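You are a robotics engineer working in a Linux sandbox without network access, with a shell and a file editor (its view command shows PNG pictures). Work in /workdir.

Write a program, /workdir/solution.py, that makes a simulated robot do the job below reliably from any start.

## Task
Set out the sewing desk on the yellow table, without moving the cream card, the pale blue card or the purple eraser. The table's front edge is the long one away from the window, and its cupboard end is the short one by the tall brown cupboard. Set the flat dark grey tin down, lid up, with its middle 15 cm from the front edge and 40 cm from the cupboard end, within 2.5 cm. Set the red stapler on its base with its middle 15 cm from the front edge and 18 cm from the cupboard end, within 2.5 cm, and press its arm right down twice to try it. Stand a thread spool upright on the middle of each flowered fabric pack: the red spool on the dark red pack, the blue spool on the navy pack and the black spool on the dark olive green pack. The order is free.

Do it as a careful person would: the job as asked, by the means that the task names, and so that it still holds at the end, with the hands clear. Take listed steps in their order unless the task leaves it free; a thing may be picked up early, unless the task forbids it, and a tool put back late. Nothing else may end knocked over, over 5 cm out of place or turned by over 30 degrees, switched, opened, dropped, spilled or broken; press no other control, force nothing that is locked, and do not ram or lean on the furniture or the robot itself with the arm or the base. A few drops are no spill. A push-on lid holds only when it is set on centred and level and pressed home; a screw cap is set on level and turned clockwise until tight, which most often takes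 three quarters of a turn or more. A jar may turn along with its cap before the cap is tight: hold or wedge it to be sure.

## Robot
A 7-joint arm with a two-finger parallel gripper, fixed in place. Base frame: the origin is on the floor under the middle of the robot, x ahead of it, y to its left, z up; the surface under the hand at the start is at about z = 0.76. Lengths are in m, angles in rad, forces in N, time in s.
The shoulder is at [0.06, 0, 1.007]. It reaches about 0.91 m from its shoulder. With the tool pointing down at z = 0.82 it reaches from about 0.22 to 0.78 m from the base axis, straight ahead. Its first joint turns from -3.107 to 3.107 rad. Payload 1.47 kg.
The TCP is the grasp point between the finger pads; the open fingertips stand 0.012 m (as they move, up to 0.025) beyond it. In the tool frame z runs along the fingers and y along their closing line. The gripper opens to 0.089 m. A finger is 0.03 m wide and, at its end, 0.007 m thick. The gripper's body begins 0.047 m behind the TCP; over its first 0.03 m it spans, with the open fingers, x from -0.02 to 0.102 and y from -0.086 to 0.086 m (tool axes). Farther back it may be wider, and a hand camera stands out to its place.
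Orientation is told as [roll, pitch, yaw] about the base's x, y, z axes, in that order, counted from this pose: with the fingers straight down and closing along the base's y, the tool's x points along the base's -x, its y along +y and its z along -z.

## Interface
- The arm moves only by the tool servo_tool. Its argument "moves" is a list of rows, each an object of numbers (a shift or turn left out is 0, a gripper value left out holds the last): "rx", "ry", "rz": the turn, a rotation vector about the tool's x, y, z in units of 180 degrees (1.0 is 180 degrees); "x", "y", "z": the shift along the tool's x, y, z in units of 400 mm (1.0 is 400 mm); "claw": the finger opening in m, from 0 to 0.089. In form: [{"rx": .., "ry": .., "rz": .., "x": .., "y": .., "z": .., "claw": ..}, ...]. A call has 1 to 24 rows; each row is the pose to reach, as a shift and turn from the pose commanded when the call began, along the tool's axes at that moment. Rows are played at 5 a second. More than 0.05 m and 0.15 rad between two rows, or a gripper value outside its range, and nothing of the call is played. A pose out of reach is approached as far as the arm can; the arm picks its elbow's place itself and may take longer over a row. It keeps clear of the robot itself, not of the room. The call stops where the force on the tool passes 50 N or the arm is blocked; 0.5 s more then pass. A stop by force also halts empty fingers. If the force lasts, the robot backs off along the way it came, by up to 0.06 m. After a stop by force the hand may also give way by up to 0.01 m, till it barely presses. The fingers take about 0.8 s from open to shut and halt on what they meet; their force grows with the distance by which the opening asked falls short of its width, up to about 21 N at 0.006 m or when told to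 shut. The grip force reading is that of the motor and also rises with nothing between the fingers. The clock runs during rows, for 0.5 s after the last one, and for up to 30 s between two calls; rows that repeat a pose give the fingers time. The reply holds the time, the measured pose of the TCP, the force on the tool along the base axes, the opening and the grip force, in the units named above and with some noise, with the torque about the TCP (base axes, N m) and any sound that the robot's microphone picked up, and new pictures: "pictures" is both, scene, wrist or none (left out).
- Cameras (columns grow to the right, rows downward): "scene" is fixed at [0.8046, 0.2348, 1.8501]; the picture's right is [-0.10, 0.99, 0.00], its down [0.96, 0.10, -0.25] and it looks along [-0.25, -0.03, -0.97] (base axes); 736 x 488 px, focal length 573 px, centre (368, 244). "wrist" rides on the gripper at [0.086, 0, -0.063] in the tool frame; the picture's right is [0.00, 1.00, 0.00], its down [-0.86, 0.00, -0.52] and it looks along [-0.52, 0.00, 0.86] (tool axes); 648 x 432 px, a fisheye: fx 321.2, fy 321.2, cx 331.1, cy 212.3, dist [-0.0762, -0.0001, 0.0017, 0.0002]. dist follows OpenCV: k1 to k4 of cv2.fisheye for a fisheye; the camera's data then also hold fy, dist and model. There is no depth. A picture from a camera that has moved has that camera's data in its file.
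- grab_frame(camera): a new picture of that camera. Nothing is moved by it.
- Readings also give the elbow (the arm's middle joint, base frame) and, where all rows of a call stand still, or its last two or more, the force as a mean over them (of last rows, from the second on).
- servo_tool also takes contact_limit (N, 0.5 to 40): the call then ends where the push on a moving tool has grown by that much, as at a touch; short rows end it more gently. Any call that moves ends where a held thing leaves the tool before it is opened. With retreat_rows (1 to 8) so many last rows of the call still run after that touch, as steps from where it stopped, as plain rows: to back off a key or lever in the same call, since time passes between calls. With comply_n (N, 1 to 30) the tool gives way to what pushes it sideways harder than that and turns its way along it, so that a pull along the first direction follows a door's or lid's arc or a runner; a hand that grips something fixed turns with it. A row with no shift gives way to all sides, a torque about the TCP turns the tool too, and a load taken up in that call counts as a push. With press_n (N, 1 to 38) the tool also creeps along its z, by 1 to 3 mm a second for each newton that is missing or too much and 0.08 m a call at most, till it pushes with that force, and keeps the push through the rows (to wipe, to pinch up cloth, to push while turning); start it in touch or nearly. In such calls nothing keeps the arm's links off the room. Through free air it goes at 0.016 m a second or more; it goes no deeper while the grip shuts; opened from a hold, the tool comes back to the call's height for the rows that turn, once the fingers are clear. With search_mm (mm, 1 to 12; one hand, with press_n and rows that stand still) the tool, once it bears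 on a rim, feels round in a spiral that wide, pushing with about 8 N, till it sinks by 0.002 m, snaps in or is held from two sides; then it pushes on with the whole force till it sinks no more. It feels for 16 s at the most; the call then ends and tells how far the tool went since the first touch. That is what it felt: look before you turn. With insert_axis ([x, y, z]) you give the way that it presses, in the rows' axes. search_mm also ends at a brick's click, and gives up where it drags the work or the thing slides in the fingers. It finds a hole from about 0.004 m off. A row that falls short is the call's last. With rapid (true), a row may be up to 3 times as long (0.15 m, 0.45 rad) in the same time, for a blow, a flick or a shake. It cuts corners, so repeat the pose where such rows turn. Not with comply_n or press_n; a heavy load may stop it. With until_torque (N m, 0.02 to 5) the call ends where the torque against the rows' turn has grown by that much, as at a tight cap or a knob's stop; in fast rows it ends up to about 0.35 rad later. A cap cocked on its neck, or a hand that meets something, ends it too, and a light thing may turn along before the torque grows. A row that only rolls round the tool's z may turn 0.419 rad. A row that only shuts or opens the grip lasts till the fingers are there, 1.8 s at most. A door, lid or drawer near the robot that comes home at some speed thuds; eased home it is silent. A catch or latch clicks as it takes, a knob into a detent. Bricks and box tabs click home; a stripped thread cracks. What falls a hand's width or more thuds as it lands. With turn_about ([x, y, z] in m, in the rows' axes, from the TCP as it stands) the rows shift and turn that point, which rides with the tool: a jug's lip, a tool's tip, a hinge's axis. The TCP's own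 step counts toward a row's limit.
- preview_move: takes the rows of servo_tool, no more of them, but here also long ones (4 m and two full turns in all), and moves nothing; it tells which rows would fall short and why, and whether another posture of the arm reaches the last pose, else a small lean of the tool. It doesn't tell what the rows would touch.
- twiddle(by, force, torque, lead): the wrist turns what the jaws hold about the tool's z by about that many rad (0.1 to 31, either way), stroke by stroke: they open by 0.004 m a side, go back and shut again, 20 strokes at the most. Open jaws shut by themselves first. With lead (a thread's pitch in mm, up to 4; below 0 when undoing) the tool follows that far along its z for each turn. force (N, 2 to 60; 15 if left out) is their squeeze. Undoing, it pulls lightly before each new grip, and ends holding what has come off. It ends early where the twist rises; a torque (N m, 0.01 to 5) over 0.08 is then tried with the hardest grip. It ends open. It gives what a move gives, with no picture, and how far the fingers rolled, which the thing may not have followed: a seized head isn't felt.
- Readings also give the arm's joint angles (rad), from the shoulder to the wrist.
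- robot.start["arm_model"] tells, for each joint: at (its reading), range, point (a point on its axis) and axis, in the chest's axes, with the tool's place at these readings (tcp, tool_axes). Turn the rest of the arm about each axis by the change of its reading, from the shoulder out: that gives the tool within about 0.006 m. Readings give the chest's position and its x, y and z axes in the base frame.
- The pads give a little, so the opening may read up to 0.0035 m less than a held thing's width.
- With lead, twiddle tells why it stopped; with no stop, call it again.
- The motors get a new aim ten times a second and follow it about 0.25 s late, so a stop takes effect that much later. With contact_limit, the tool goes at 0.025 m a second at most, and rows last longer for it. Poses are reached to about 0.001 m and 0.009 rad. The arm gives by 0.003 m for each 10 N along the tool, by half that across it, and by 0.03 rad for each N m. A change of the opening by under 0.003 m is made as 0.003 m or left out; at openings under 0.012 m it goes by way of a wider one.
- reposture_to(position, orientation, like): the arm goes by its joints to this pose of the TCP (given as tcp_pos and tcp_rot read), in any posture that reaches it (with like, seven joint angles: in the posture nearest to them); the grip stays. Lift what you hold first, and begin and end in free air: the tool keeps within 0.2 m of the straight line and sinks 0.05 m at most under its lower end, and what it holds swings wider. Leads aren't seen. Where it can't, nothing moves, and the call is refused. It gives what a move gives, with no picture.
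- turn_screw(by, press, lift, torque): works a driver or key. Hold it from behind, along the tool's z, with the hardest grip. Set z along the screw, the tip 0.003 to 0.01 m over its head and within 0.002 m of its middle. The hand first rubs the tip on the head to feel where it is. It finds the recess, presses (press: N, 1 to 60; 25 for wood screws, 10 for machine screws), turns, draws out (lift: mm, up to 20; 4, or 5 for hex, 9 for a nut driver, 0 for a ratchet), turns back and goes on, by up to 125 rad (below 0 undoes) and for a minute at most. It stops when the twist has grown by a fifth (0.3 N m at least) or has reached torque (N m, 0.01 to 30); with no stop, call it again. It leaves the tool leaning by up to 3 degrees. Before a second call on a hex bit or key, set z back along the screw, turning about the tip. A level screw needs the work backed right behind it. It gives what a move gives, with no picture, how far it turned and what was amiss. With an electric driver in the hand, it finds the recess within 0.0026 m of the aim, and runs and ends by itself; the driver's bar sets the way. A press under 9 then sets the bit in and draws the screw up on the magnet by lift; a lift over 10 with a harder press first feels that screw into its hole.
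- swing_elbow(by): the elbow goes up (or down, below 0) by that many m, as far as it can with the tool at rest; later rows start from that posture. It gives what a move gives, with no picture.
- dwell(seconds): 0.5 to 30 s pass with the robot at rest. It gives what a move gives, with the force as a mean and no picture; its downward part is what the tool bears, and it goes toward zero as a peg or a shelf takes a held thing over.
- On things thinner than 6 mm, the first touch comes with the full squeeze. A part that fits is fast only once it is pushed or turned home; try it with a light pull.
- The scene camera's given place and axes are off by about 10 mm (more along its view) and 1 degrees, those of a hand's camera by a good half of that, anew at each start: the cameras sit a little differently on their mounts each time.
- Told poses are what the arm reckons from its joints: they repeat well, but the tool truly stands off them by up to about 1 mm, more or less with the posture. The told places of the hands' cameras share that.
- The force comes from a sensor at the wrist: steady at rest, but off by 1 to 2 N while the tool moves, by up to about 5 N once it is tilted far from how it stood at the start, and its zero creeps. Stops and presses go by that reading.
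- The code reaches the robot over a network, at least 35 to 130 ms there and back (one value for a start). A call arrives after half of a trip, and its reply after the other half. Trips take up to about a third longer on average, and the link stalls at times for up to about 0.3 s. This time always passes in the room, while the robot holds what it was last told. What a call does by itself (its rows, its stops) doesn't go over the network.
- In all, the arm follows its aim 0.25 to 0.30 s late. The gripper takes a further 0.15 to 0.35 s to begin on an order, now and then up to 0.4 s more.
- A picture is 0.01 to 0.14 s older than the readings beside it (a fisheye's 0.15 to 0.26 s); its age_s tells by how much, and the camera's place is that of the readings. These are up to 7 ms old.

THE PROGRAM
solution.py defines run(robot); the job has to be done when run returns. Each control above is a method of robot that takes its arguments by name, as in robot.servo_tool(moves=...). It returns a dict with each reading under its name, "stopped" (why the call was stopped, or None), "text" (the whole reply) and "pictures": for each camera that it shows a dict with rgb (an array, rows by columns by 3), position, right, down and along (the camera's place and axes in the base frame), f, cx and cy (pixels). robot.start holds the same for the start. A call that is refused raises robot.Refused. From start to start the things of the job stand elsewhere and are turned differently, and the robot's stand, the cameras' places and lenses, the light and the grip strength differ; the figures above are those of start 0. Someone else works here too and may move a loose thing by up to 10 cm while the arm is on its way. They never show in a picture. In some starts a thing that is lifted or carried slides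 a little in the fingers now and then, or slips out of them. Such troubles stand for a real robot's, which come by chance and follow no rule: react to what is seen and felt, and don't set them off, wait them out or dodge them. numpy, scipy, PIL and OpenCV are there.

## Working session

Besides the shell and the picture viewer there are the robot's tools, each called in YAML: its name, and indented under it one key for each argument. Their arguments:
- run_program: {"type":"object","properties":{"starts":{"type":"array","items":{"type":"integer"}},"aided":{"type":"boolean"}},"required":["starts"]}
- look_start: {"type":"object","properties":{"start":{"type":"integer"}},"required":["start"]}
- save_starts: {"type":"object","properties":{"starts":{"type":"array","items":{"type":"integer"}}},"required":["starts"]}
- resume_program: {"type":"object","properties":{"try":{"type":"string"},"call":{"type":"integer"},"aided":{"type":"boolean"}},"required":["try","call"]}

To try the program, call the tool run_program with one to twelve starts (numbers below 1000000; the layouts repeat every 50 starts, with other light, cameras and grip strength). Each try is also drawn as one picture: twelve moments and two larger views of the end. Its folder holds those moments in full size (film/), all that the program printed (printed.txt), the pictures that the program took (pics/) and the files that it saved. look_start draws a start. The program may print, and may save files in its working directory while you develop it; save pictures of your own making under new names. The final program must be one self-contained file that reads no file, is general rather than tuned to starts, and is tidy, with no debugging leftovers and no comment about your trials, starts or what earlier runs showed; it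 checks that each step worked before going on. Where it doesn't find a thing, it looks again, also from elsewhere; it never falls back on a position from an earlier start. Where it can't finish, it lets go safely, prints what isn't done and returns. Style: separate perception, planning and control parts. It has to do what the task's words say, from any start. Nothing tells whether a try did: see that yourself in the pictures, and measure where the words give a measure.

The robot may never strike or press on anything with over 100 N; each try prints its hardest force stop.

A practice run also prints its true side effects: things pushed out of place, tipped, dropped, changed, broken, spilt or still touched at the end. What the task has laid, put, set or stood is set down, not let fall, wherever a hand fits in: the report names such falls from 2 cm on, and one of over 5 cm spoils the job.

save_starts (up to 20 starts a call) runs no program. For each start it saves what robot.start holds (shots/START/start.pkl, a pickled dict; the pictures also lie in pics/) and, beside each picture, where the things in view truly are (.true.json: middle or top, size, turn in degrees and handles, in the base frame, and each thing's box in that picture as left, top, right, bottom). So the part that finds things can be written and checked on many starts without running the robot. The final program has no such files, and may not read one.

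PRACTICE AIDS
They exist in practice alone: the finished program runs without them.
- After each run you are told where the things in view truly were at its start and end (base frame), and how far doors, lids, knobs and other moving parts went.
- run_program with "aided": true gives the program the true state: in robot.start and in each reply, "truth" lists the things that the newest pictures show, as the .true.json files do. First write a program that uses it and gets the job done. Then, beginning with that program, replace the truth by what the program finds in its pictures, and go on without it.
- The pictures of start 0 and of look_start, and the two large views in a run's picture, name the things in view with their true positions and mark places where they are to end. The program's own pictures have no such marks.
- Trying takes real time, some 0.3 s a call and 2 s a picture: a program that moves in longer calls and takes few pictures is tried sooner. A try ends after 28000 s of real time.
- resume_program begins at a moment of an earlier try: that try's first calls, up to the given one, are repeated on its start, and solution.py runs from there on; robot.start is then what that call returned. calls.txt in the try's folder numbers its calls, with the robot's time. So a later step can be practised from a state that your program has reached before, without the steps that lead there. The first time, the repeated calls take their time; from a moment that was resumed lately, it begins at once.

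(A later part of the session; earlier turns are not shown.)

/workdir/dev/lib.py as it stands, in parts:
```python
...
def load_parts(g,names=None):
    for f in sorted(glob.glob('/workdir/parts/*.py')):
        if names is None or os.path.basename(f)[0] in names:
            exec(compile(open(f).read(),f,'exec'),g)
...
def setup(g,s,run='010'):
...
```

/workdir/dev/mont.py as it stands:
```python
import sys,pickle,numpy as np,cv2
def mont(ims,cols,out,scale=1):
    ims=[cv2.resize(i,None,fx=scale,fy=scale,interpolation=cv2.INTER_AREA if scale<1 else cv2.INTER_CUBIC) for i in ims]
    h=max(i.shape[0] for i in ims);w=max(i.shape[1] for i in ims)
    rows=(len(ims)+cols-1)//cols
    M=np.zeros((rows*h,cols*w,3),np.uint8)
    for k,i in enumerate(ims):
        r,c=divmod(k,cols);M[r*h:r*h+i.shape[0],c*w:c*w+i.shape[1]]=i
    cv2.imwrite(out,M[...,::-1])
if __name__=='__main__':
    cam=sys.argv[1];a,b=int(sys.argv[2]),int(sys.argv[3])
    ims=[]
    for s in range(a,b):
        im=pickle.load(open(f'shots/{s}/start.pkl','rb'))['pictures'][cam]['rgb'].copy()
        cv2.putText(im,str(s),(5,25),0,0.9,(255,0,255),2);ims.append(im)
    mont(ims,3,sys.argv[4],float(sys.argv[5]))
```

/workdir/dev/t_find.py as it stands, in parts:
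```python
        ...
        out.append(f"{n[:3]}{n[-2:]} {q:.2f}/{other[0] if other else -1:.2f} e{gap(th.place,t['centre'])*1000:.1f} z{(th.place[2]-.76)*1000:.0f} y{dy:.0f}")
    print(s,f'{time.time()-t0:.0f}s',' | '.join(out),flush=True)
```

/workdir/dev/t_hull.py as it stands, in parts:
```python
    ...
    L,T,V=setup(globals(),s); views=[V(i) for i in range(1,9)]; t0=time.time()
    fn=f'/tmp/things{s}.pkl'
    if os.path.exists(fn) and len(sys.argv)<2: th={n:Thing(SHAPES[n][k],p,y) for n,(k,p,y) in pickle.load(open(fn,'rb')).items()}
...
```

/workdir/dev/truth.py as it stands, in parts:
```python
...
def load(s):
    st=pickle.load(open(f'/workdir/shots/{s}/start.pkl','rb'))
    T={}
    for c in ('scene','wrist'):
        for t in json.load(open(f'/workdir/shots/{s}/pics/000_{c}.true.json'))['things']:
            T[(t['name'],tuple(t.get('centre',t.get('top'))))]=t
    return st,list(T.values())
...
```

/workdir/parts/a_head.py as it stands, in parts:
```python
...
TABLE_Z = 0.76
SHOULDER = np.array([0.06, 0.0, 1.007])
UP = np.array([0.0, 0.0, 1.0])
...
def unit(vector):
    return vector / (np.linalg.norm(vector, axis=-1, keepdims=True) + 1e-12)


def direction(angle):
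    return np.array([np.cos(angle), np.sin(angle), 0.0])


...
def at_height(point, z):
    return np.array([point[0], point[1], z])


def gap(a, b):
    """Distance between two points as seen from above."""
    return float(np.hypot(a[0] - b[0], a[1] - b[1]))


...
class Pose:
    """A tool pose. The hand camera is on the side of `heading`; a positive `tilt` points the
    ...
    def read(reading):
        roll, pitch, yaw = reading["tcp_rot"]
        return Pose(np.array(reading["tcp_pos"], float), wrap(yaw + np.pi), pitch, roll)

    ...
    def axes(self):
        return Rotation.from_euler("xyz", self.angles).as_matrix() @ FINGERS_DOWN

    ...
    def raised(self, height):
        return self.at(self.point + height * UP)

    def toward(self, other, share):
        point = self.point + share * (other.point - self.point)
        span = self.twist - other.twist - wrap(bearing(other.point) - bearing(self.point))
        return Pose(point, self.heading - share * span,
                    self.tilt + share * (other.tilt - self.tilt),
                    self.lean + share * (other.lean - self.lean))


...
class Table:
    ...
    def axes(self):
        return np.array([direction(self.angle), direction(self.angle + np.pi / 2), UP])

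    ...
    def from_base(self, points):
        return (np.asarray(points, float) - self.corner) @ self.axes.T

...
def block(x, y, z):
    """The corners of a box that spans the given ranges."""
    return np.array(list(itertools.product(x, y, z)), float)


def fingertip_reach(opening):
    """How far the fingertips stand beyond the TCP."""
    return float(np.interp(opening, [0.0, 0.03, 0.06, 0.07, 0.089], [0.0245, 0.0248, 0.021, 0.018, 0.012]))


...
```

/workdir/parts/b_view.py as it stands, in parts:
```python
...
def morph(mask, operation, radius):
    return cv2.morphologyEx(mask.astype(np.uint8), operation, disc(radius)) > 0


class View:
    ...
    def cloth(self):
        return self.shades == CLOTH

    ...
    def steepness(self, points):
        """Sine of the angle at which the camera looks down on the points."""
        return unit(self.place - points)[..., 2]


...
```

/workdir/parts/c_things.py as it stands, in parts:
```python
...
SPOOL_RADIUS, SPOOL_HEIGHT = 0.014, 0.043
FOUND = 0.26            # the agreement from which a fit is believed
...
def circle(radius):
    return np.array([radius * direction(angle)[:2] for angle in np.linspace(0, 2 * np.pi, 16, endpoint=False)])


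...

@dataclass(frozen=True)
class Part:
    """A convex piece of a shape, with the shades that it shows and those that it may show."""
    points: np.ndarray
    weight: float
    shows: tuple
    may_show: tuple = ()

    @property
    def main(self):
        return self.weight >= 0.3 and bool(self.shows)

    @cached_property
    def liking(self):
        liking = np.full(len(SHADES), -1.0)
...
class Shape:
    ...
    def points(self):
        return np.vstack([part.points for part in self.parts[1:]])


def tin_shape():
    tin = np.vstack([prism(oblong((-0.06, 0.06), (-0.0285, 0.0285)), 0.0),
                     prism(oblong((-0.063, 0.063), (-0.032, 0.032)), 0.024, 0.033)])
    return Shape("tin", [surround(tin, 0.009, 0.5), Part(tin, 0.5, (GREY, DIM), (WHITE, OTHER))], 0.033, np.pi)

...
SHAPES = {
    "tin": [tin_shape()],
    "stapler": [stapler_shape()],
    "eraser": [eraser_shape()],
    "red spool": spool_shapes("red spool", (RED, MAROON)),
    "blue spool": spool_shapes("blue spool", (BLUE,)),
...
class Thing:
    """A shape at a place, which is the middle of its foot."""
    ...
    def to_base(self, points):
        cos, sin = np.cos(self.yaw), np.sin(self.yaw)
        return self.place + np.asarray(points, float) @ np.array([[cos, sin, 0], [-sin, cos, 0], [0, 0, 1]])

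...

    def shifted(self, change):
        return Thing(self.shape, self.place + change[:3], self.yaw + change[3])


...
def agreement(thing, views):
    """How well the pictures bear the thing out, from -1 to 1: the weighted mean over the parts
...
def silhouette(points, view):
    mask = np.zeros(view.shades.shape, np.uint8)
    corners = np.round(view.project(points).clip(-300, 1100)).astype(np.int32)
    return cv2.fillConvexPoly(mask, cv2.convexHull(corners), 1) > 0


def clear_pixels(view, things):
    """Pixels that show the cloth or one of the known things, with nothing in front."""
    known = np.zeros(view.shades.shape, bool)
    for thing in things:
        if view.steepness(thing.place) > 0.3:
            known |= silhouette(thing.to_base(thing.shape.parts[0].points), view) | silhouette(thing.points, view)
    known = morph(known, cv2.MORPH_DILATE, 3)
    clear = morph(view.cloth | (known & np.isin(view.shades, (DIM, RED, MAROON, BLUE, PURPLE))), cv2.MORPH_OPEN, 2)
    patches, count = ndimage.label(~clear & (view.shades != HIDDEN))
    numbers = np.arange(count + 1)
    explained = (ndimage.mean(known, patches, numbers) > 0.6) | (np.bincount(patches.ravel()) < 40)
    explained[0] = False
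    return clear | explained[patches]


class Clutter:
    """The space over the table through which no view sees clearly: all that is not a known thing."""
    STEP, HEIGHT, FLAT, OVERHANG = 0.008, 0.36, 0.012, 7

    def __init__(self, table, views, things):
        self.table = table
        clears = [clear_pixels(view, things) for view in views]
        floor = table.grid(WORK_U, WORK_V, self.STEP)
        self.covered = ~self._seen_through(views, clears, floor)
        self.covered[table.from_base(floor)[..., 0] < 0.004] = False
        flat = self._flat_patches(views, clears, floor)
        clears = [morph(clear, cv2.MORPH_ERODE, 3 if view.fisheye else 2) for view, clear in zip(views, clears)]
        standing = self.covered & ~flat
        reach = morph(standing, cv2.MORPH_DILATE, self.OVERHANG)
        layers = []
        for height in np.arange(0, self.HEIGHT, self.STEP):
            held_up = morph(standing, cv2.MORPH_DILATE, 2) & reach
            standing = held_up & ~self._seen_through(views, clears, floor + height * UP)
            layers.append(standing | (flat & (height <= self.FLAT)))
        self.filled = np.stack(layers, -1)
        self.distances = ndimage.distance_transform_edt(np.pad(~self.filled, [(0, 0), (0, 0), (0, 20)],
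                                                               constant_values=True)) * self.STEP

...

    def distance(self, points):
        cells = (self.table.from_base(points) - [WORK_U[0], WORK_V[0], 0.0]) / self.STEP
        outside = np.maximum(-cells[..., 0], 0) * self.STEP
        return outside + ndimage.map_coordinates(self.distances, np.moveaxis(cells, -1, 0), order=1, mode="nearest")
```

View /workdir/dev/m.png

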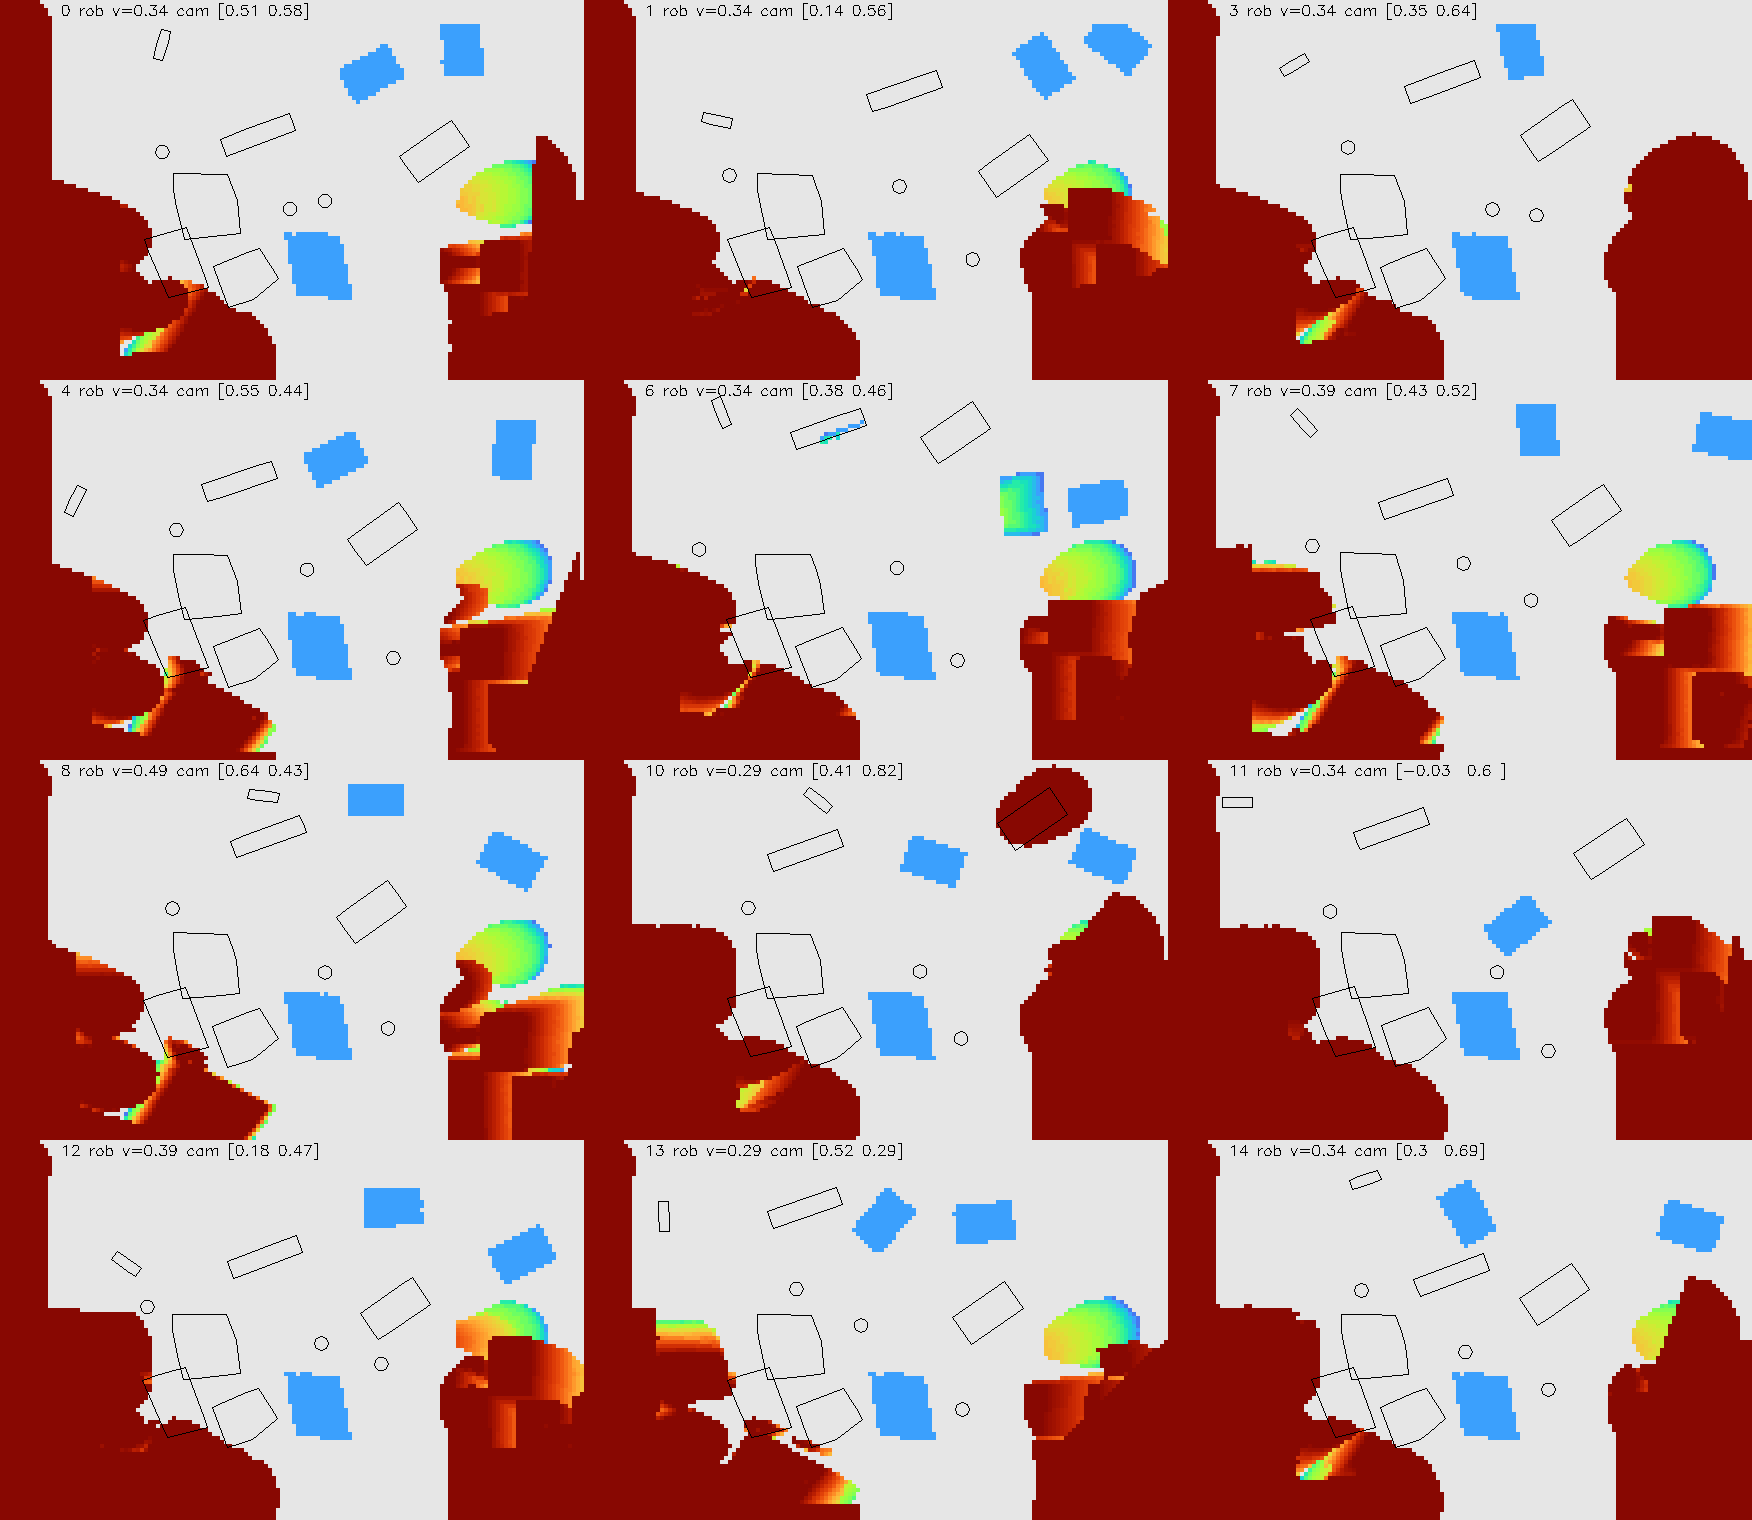

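```bash
cd /workdir && python3 - <<'E'
p='parts/c_things.py'; s=open(p).read()
a=s.index('def clear_pixels'); b=s.index('    patches, count = ndimage.label(~clear')
s=s[:a]+'''def clear_pixels(view, things):
    """Pixels that show the cloth or one of the known things, with nothing in front."""
    known, whole = np.zeros((2, *view.shades.shape), bool)
    for thing in things:
        if view.steepness(thing.place) > 0.3:
            outline = silhouette(thing.to_base(thing.shape.parts[0].points), view) | silhouette(thing.points, view)
            known |= outline
            if "pack" not in thing.shape.name and agreement(thing, [view]) > FOUND:
                whole |= outline & (view.shades != HIDDEN)
    known = morph(known, cv2.MORPH_DILATE, 3)
    dark = np.isin(view.shades, (DIM, RED, MAROON, BLUE, PURPLE))
    clear = morph(view.cloth | whole | (known & dark), cv2.MORPH_OPEN, 2)
'''+s[b:]
s=s.replace("0.008, 0.36, 0.012, 7","0.008, 0.32, 0.012, 6").replace("morph(standing, cv2.MORPH_DILATE, 2) & reach","ndimage.binary_dilation(standing, np.ones((3, 3))) & reach")
s=s.replace('''    def shifted(self, change):''','''    def distance(self, points):
        """How far the points are from the box round the thing; below 0 inside it."""
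        offsets = np.asarray(points) - self.place
        along, across = offsets @ direction(self.yaw), offsets @ direction(self.yaw + np.pi / 2)
        beyond = np.stack([np.abs(along), np.abs(across), offsets[..., 2]], -1) - self.shape.extent
        return np.linalg.norm(np.maximum(beyond, 0), axis=-1) + np.minimum(beyond.max(-1), 0)

    def shifted(self, change):''')
s=s.replace('''        return np.vstack([part.points for part in self.parts[1:]])
''','''        return np.vstack([part.points for part in self.parts[1:]])

    @cached_property
    def extent(self):
        """Half the length, half the width and the height that the thing may take up."""
        return np.abs(self.points).max(0) + (0.012 if "pack" in self.name else 0.001)
''')
s+='''

@dataclass
class Scene:
    """What is believed to be on the table."""
    table: Table
    things: dict
    clutter: Clutter

    def distance(self, points, but):
        """How far the points are from the nearest known thing, leaving out those named."""
        return np.min([np.ones(points.shape[:-1])]
                      + [thing.distance(points) for name, thing in self.things.items() if name not in but], axis=0)
'''
open(p,'w').write(s)
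E
cat > parts/d_plan.py <<'E'


# ======================================================================================
# Planning
# ======================================================================================

TABLE_GOALS = {"stapler": (0.15, 0.18, 0.0), "tin": (0.15, 0.40, 0.0)}
PACK_GOALS = {"red spool": "red pack", "black spool": "olive pack", "blue spool": "navy pack"}
ORDER = ("red spool", "stapler", "tin", "black spool", "blue spool")
LEEWAY = 0.021          # how far from its goal a thing may be set to keep off another
PACK_TOP = 0.013
HOVER = 0.05
OPEN = 0.089

# Places of the hand camera in the table's frame, with the hand's heading in that frame and its tilt.
LOOKOUTS = [((0.13, 0.15, 0.40), -0.3, 0.45), ((0.40, 0.34, 0.46), 0.0, 0.54), ((0.48, 0.54, 0.40), 0.3, 0.56),
            ((0.36, 0.78, 0.40), 0.7, 0.54), ((0.14, 0.66, 0.38), 1.9, 0.2), ((0.18, 0.42, 0.38), -1.2, 0.1)]
CLOSER_LOOKOUTS = [((0.20, 0.28, 0.34), 0.3, 0.5), ((0.36, 0.46, 0.32), -0.6, 0.4), ((0.50, 0.62, 0.32), 0.2, 0.6),
                   ((0.30, 0.62, 0.32), 1.0, 0.4), ((0.16, 0.84, 0.34), 1.0, 0.5)]


@dataclass(frozen=True)
class Grip:
    """The TCP's height over the foot, the opening to come with, the width held, the weight, the tilts to choose from."""
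    height: float
    opening: float
    width: float
    weight: float
    tilts: tuple


SPOOL_GRIP = Grip(0.038, 0.054, 0.027, 0.1, (-0.25, 0.0, 0.2, 0.4, 0.55, 0.7, 0.85, 1.0))
GRIPS = {"tin": Grip(0.022, OPEN, 0.0705, 1.3, (0.0, 0.15, 0.3, 0.45)),
         "stapler": Grip(0.042, 0.064, 0.035, 2.4, (0.0, 0.2, 0.4)),
         **dict.fromkeys(PACK_GOALS, SPOOL_GRIP)}


@dataclass(frozen=True)
class Transfer:
    """Where the hand takes a thing, where it lets go, what the thing then is, and what speaks against it."""
    pick: Pose
    place: Pose
    result: Thing
    cost: float


def lookout_pose(table, lookout):
    place, heading, tilt = lookout
    pose = Pose(np.zeros(3), table.angle + heading, tilt)
    return pose.at(table.to_base(place) - pose.to_base([0.086, 0.0, -0.063]))


def hand_balls(opening):
    """Balls (x, y, z, radius) in the tool frame that stand for the fingers, the camera and the wrist."""
    tip, pad = fingertip_reach(opening), opening / 2
    side = [(x, pad + 0.0035, tip - 0.0036, 0.0036) for x in (-0.0115, 0.0, 0.0115)]
    side += [(x, pad + out, tip - up, radius) for x in (-0.009, 0.009)
             for out, up, radius in ((0.004, 0.016, 0.006), (0.007, 0.03, 0.008))]
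    side += [(0.0, pad + 0.012, tip - 0.052, 0.018), (0.0, pad + 0.018, -0.062, 0.025),
             (0.0, 0.022, -0.097, 0.045), (0.0, 0.015, -0.14, 0.047), (0.082, 0.008, -0.068, 0.025)]
    middle = [(0.045, 0.0, -0.085, 0.03), (0.08, 0.0, -0.1, 0.028)] + [(0.0, 0.0, z, 0.05) for z in (-0.18, -0.22, -0.26)]
    return np.vstack([side, np.array(side) * [1, -1, 1, 1], middle])


def footprint(shape, spacing=0.014):
    """Points all over a shape's underside."""
    length, width, _ = shape.extent
    return block(*(np.linspace(-half, half, int(2 * half / spacing) + 2) for half in (length, width)), [0.0])


def load_balls(thing, pick):
    """The underside of a held thing in the tool frame, as low as it may hang after sliding a little."""
    points = (thing.to_base(footprint(thing.shape)) - 0.008 * UP - pick.point) @ pick.axes
    return np.column_stack([points, np.zeros(len(points))])


def forearm(tcps, pointing):
    """Points from the wrist toward the raised elbow, and the distance from the shoulder to the wrist."""
    back = tcps - 0.247 * pointing - SHOULDER
    wrist = back - 0.076 * unit(back - np.outer(back @ pointing, pointing))
    stretch = np.linalg.norm(wrist, axis=1, keepdims=True)
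    out = wrist / stretch
    run = np.minimum((stretch ** 2 - 0.0346) / (2 * stretch), 0.297)
    elbow = run * out + np.sqrt(0.298 ** 2 - run ** 2) * unit(UP - out[:, 2:] * out)
    return SHOULDER + np.stack([wrist + share * (elbow - wrist) for share in (0.0, 0.2, 0.4, 0.6)], 1), stretch[:, 0]


def shortfall(have, want):
    """0 with as much room as wanted, 1 with none, and growing steadily beyond."""
    lack = np.maximum(1 - have / want, 0)
    return np.where(lack < 1, lack ** 2, 2 * lack - 1)


def risks(scene, pose, lifts, balls, but=(), room=1.0):
    """What speaks against the pose, raised by each of the lifts; about 10 means a touch or no reach."""
    tcps = pose.point + np.outer(lifts, UP)
    arm, stretch = forearm(tcps, pose.axes[:, 2])
    points = np.concatenate([tcps[:, None] + balls[:, :3] @ pose.axes.T, arm], axis=1)
    radii = np.append(balls[:, 3], [0.06] * arm.shape[1])
    over_table = points[..., 2] - TABLE_Z - radii
    return (10 * shortfall((scene.distance(points, but) - radii).min(1), 0.014 * room)
            + 3 * shortfall((scene.clutter.distance(points) - radii * np.where(radii > 0.02, 1.3, 1)).min(1), 0.02 * room)
            + 10 * shortfall(over_table[:, radii > 0.02].min(1), 0.02)
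            + 10 * shortfall(0.64 - stretch, 0.035)
            + 10 * shortfall(np.hypot(*tcps[:, :2].T) - 0.21, 0.04))


def pose_cost(scene, pose, opening, but):
    """The risk of coming down to a pose, and how awkward it is for the wrist."""
    risk = risks(scene, pose, [0.0, 0.025, HOVER, 0.09], hand_balls(opening), but).max()
    return risk + 0.1 * pose.twist ** 2 + 10 * shortfall(2.7 - abs(pose.twist), 0.6) + 0.8 * pose.tilt ** 2


def all_round(first=0.0, count=24):
    return first + np.arange(count) * 2 * np.pi / count


def free_places(scene, shape, middle, yaws, radius, step):
    """For each yaw, the spot near `middle` at which the shape best keeps off other things, with its cost."""
    shifts = block(*[np.arange(-radius, radius + 1e-6, step)] * 2, [0.0])
    shifts = shifts[np.linalg.norm(shifts, axis=1) <= radius + 1e-6]
    for yaw in yaws:
        points = shifts[:, None] + Thing(shape, middle, yaw).to_base(footprint(shape, 0.009))
        costs = (0.6 * (np.linalg.norm(shifts, axis=1) / radius) ** 2
                 + 3 * shortfall(scene.distance(points, [shape.name]).min(1), 0.008) ** 0.5
                 + 1.0 * shortfall(scene.distance(points, [shape.name]).min(1), 0.025)
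                 + 1.5 * shortfall(scene.clutter.distance(points).min(1), 0.016)
                 + 10 * shortfall(scene.table.from_base(points)[..., :2].min((1, 2)), 0.03))
        yield Thing(shape, middle + shifts[costs.argmin()], yaw), costs.min()


def goal_of(scene, name):
    """Where the middle of a thing's foot belongs."""
    if name in TABLE_GOALS:
        return scene.table.to_base(TABLE_GOALS[name])
    return scene.things[PACK_GOALS[name]].place + PACK_TOP * UP


def plan_transfer(scene, name):
    """The best way to take an upright thing to its goal. It keeps its tilt, and so stays upright."""
    thing, grip, goal = scene.things[name], GRIPS[name], goal_of(scene, name)
    but = [name] + [other for other, pack in scene.things.items()
                    if "pack" in other and pack.distance(thing.place) < -0.003]
    if name in TABLE_GOALS:
        beside = [yaw for other in scene.things.values() if gap(other.place, goal) < 0.1 for yaw in all_round(other.yaw, 4)]
        yaws = [*all_round(scene.table.angle), *beside]
        headings, spots = all_round(thing.yaw, 2), list(free_places(scene, thing.shape, goal, yaws, LEEWAY, 0.0015))
    else:
        headings, spots = all_round(), [(Thing(thing.shape, goal, yaw), 0.0) for yaw in all_round()]
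    options = []
    for tilt in grip.tilts:
        picks = [Pose(thing.place + grip.height * UP, heading, tilt) for heading in headings]
        places = [Pose(spot.place + grip.height * UP, spot.yaw, tilt) for spot, _ in spots]
        pick_costs = [pose_cost(scene, pick, grip.opening, but) for pick in picks]
        place_costs = [pose_cost(scene, place, grip.opening, [name, PACK_GOALS.get(name)]) + cost
                       for place, (_, cost) in zip(places, spots)]
        for (pick, first), (place, second) in itertools.product(zip(picks, pick_costs), zip(places, place_costs)):
            options.append((first + second + 0.05 * abs(place.twist - pick.twist), pick, place))
    cost, pick, place = min(options, key=lambda option: option[0])
    result = Thing(thing.shape, place.point - grip.height * UP, thing.yaw + place.heading - pick.heading)
    return Transfer(pick, place, result, cost)


def plan_stand_up(scene, name):
    """The best way to take a lying spool, tip it by a quarter turn and stand it on bare cloth."""
    spool, upright = scene.things[name], SHAPES[name][0]
    middle = spool.place + SPOOL_RADIUS * UP
    but = [name] + [other for other, pack in scene.things.items() if "pack" in other and pack.distance(spool.place) < 0]
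    spots = [next(free_places(scene, upright, at_height(near, TABLE_Z), [0.0], 0.06, 0.01))
             for near in spool.place + 0.09 * np.array([np.zeros(3), *map(direction, all_round(0.0, 6))])]
    options = []
    for tilt, heading in itertools.product((-0.4, -0.55), all_round(spool.yaw, 2)):
        drop = fingertip_reach(SPOOL_GRIP.width) * np.cos(tilt) + 0.015 * abs(np.sin(tilt))
        pick = Pose(spool.place + (drop + 0.002) * UP + 0.012 * direction(heading), heading, tilt)
        in_hand, first = (middle - pick.point) @ pick.axes, pose_cost(scene, pick, SPOOL_GRIP.opening, but)
        for (spot, cost), turned in itertools.product(spots, all_round(0.0, 16)):
            place = Pose(np.zeros(3), turned, tilt + np.pi / 2)
            place = place.at(spot.place + SPOOL_HEIGHT / 2 * UP - place.to_base(in_hand))
            cost += pose_cost(scene, place, SPOOL_GRIP.opening, [name]) + 3 * gap(spot.place, spool.place)
            options.append(Transfer(pick, place, spot, first + cost + 0.05 * abs(place.twist - pick.twist)))
    return min(options, key=lambda option: option.cost)


def plan_press(scene, name, spot):
    """The best pose to press down on a spot of a thing with shut fingers."""
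    poses = [Pose(spot + fingertip_reach(0.0) * UP, heading) for heading in all_round(scene.things[name].yaw, 4)]
    return min(poses, key=lambda pose: pose_cost(scene, pose, 0.0, [name]))


def plan_route(scene, start, end, balls, lifts, lift_costs, but=(), room=1.0):
    """Poses from above `start` to above `end`: the line or bend, and the lifts along it, of least cost."""
    line = (end.point - start.point) * [1, 1, 0]
    across = np.cross(UP, unit(line))
    bends = [(0.5, 0.0)] + [(at, side * by) for at in (0.25, 0.5, 0.75) for by in (0.04, 0.09, 0.15) for side in (1, -1)]
    swing = abs(start.toward(end, 1.0).heading - start.heading) + abs(end.tilt - start.tilt)
    best = np.inf, None
    for at, by in bends if np.linalg.norm(line) > 0.06 else bends[:1]:
        length = np.hypot(at * np.linalg.norm(line), by) + np.hypot((1 - at) * np.linalg.norm(line), by)
        shares = np.linspace(0, 1, int(max(length / 0.016, swing / 0.15)) + 2)
        poses = [start.toward(end, share) for share in shares]
        poses = [pose.at(pose.point + aside * across) for pose, aside in zip(poses, np.interp(shares, [0, at, 1], [0, by, 0]))]
        costs = np.array([risks(scene, pose, lifts, balls, but, room) + lift_costs for pose in poses])
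        chosen = ndimage.maximum_filter1d(costs.argmin(1), 3)
        costs = costs[np.arange(len(poses)), chosen]
        total = costs.max() + (costs.mean() + 2) * length / 0.3
        if total < best[0]:
            best = total, [pose.raised(lifts[k]) for pose, k in zip(poses, chosen)]
    return best[1]


def plan_carry(scene, thing, pick, place):
    """Keeps a held thing low, so that it would not fall far."""
    lifts = np.append(np.arange(0.022, 0.08, 0.005), np.arange(0.09, 0.2, 0.02))
    balls = np.vstack([hand_balls(GRIPS[thing.shape.name].width), load_balls(thing, pick)])
    return plan_route(scene, pick, place, balls, lifts, (lifts / 0.04) ** 2 + 1.5 * (lifts > 0.045), [thing.shape.name])


def plan_travel(scene, start, end, opening):
    """Takes the empty hand well over everything."""
    lifts = np.arange(0.0, 0.34, 0.03)
    start, end = (pose.at(at_height(pose.point, max(pose.point[2], TABLE_Z + 0.15))) for pose in (start, end))
    return plan_route(scene, start, end, hand_balls(opening), lifts, 3 * lifts, room=2.5)
E
cat > dev/t_plan.py <<'E'
import sys;sys.path.insert(0,'/workdir/dev')
from lib import *
load_parts(globals(),'abcd')
ims=[]
for s in eval(sys.argv[1]):
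    L,T,V=setup(globals(),s); views=[V(i) for i in range(1,9)]
    th={n:Thing(SHAPES[n][k],p,y) for n,(k,p,y) in pickle.load(open(f'/tmp/things{s}.pkl','rb')).items()}
    C=Clutter(T,views,list(th.values())); sc=Scene(T,th,C)
    H=(C.filled*np.arange(1,C.filled.shape[2]+1)).max(-1)*C.STEP
    im=cv2.applyColorMap(np.uint8(np.clip(np.sqrt(H/0.37)*255,0,255)),cv2.COLORMAP_TURBO)[...,::-1].copy(); im[H==0]=230
    im=cv2.resize(im,None,fx=4,fy=4,interpolation=cv2.INTER_NEAREST)
    f=lambda P:np.int32((T.from_base(P)[...,1::-1]+0.04+.004)/.002)
    for t in th.values(): cv2.polylines(im,[cv2.convexHull(f(t.points))],True,(0,0,0),1)
    out=[];t0=time.time()
    for n in ORDER:
        tr=plan_transfer(sc,n); R=plan_carry(sc,th[n],tr.pick,tr.place)
        for p in R: cv2.circle(im,tuple(map(int,f(p.point))),2,(255,0,0) if p.point[2]-tr.pick.point[2]>0.055 else (0,120,0),-1)
        for p in (tr.pick,tr.place):
            cv2.line(im,tuple(map(int,f(p.point))),tuple(map(int,f(p.to_base([0.1,0,-.06])))),(255,0,255),2); cv2.line(im,tuple(map(int,f(p.point))),tuple(map(int,f(p.to_base([0,0,-.25])))),(0,0,0),2)
        th[n]=tr.result; cv2.polylines(im,[cv2.convexHull(f(tr.result.points))],True,(0,0,255),1)
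        out.append(f"{n[:4]} c{tr.cost:.1f} t{tr.pick.tilt} tw{tr.pick.twist:.1f},{tr.place.twist:.1f} up{max(p.point[2] for p in R)-tr.pick.point[2]:.3f}")
    print(s,f'{time.time()-t0:.0f}s',' | '.join(out))
    cv2.putText(im,f"{s} rob {np.round(T.from_base(np.zeros(3))[:2],2)}",(60,15),0,.5,(0,0,0),1)
    ims.append(im)
mont(ims,3,'dev/m.png',1)
E
python3 dev/t_plan.py STARTS
```

```text
0 9s red  c3.1 t0.85 tw0.1,-0.5 up0.044 | stap c0.3 t0.0 tw-1.5,-0.2 up0.022 | tin c1.0 t0.45 tw1.5,0.1 up0.022 | blac c1.1 t0.7 tw-0.4,0.4 up0.043 | blue c0.0 t0.0 tw-0.3,-0.3 up0.043
1 10s red  c2.2 t1.0 tw-1.4,-0.2 up0.051 | stap c0.6 t0.0 tw1.3,0.2 up0.037 | tin c0.6 t0.45 tw1.5,0.4 up0.022 | blac c1.1 t0.7 tw0.3,0.4 up0.042 | blue c0.0 t0.0 tw-0.1,-0.1 up0.051
3 9s red  c2.9 t1.0 tw0.0,-0.7 up0.048 | stap c0.5 t0.0 tw1.5,1.1 up0.032 | tin c0.7 t0.0 tw-1.6,-0.1 up0.022 | blac c0.9 t0.7 tw-0.2,-0.4 up0.043 | blue c0.0 t0.0 tw-0.1,-0.3 up0.047
4 9s red  c5.8 t0.85 tw0.3,-0.2 up0.050 | stap c0.3 t0.0 tw-1.5,0.1 up0.022 | tin c0.3 t0.0 tw1.5,0.4 up0.022 | blac c0.6 t0.55 tw0.0,0.4 up0.041 | blue c0.0 t0.0 tw-0.1,-0.1 up0.050
6 8s red  c2.4 t1.0 tw-0.3,-0.5 up0.051 | stap c0.3 t0.0 tw-1.5,-0.2 up0.022 | tin c0.3 t0.0 tw1.4,0.1 up0.022 | blac c8.3 t1.0 tw-0.2,-0.1 up0.043 | blue c0.0 t0.0 tw-0.1,-0.0 up0.052
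7 9s red  c5.7 t1.0 tw-0.8,-0.7 up0.044 | stap c0.3 t0.0 tw-1.4,-0.3 up0.022 | tin c0.3 t0.0 tw1.5,0.2 up0.022 | blac c1.2 t0.7 tw0.4,0.4 up0.044 | blue c0.0 t0.0 tw-0.0,0.0 up0.044
8 9s red  c2.2 t1.0 tw0.3,-0.0 up0.045 | stap c0.2 t0.0 tw-1.2,-0.2 up0.022 | tin c0.2 t0.0 tw-1.3,-0.3 up0.022 | blac c0.5 t0.55 tw-0.0,0.0 up0.041 | blue c0.0 t0.0 tw-0.2,-0.1 up0.046
10 9s red  c2.3 t1.0 tw0.5,-0.5 up0.050 | stap c0.3 t0.0 tw-1.5,-0.2 up0.022 | tin c0.2 t0.0 tw1.0,0.2 up0.032 | blac c1.2 t0.85 tw-0.0,0.0 up0.044 | blue c0.0 t0.0 tw-0.0,0.1 up0.052
11 9s red  c3.3 t1.0 tw0.4,-0.5 up0.052 | stap c0.3 t0.0 tw-1.4,-0.1 up0.022 | tin c0.2 t0.0 tw1.2,0.4 up0.022 | blac c1.2 t0.85 tw-0.2,-0.2 up0.043 | blue c0.0 t0.0 tw-0.4,-0.3 up0.051
12 9s red  c2.9 t1.0 tw-1.1,-0.4 up0.049 | stap c0.9 t0.4 tw-1.4,-0.1 up0.037 | tin c0.3 t0.0 tw-1.6,-0.3 up0.022 | blac c1.2 t0.85 tw0.1,-0.1 up0.044 | blue c0.0 t0.0 tw-0.1,0.0 up0.049
13 9s red  c3.9 t1.0 tw-0.2,-0.5 up0.047 | stap c0.3 t0.0 tw-1.5,-0.2 up0.022 | tin c0.3 t0.15 tw1.5,0.2 up0.022 | blac c0.5 t0.55 tw0.0,0.0 up0.043 | blue c0.0 t0.0 tw-0.4,-0.4 up0.048
14 9s red  c2.9 t1.0 tw-0.0,-0.5 up0.051 | stap c0.3 t0.0 tw1.5,0.1 up0.022 | tin c0.3 t0.0 tw1.5,0.4 up0.022 | blac c1.1 t0.7 tw0.3,0.4 up0.042 | blue c0.0 t0.0 tw-0.1,-0.1 up0.054
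```

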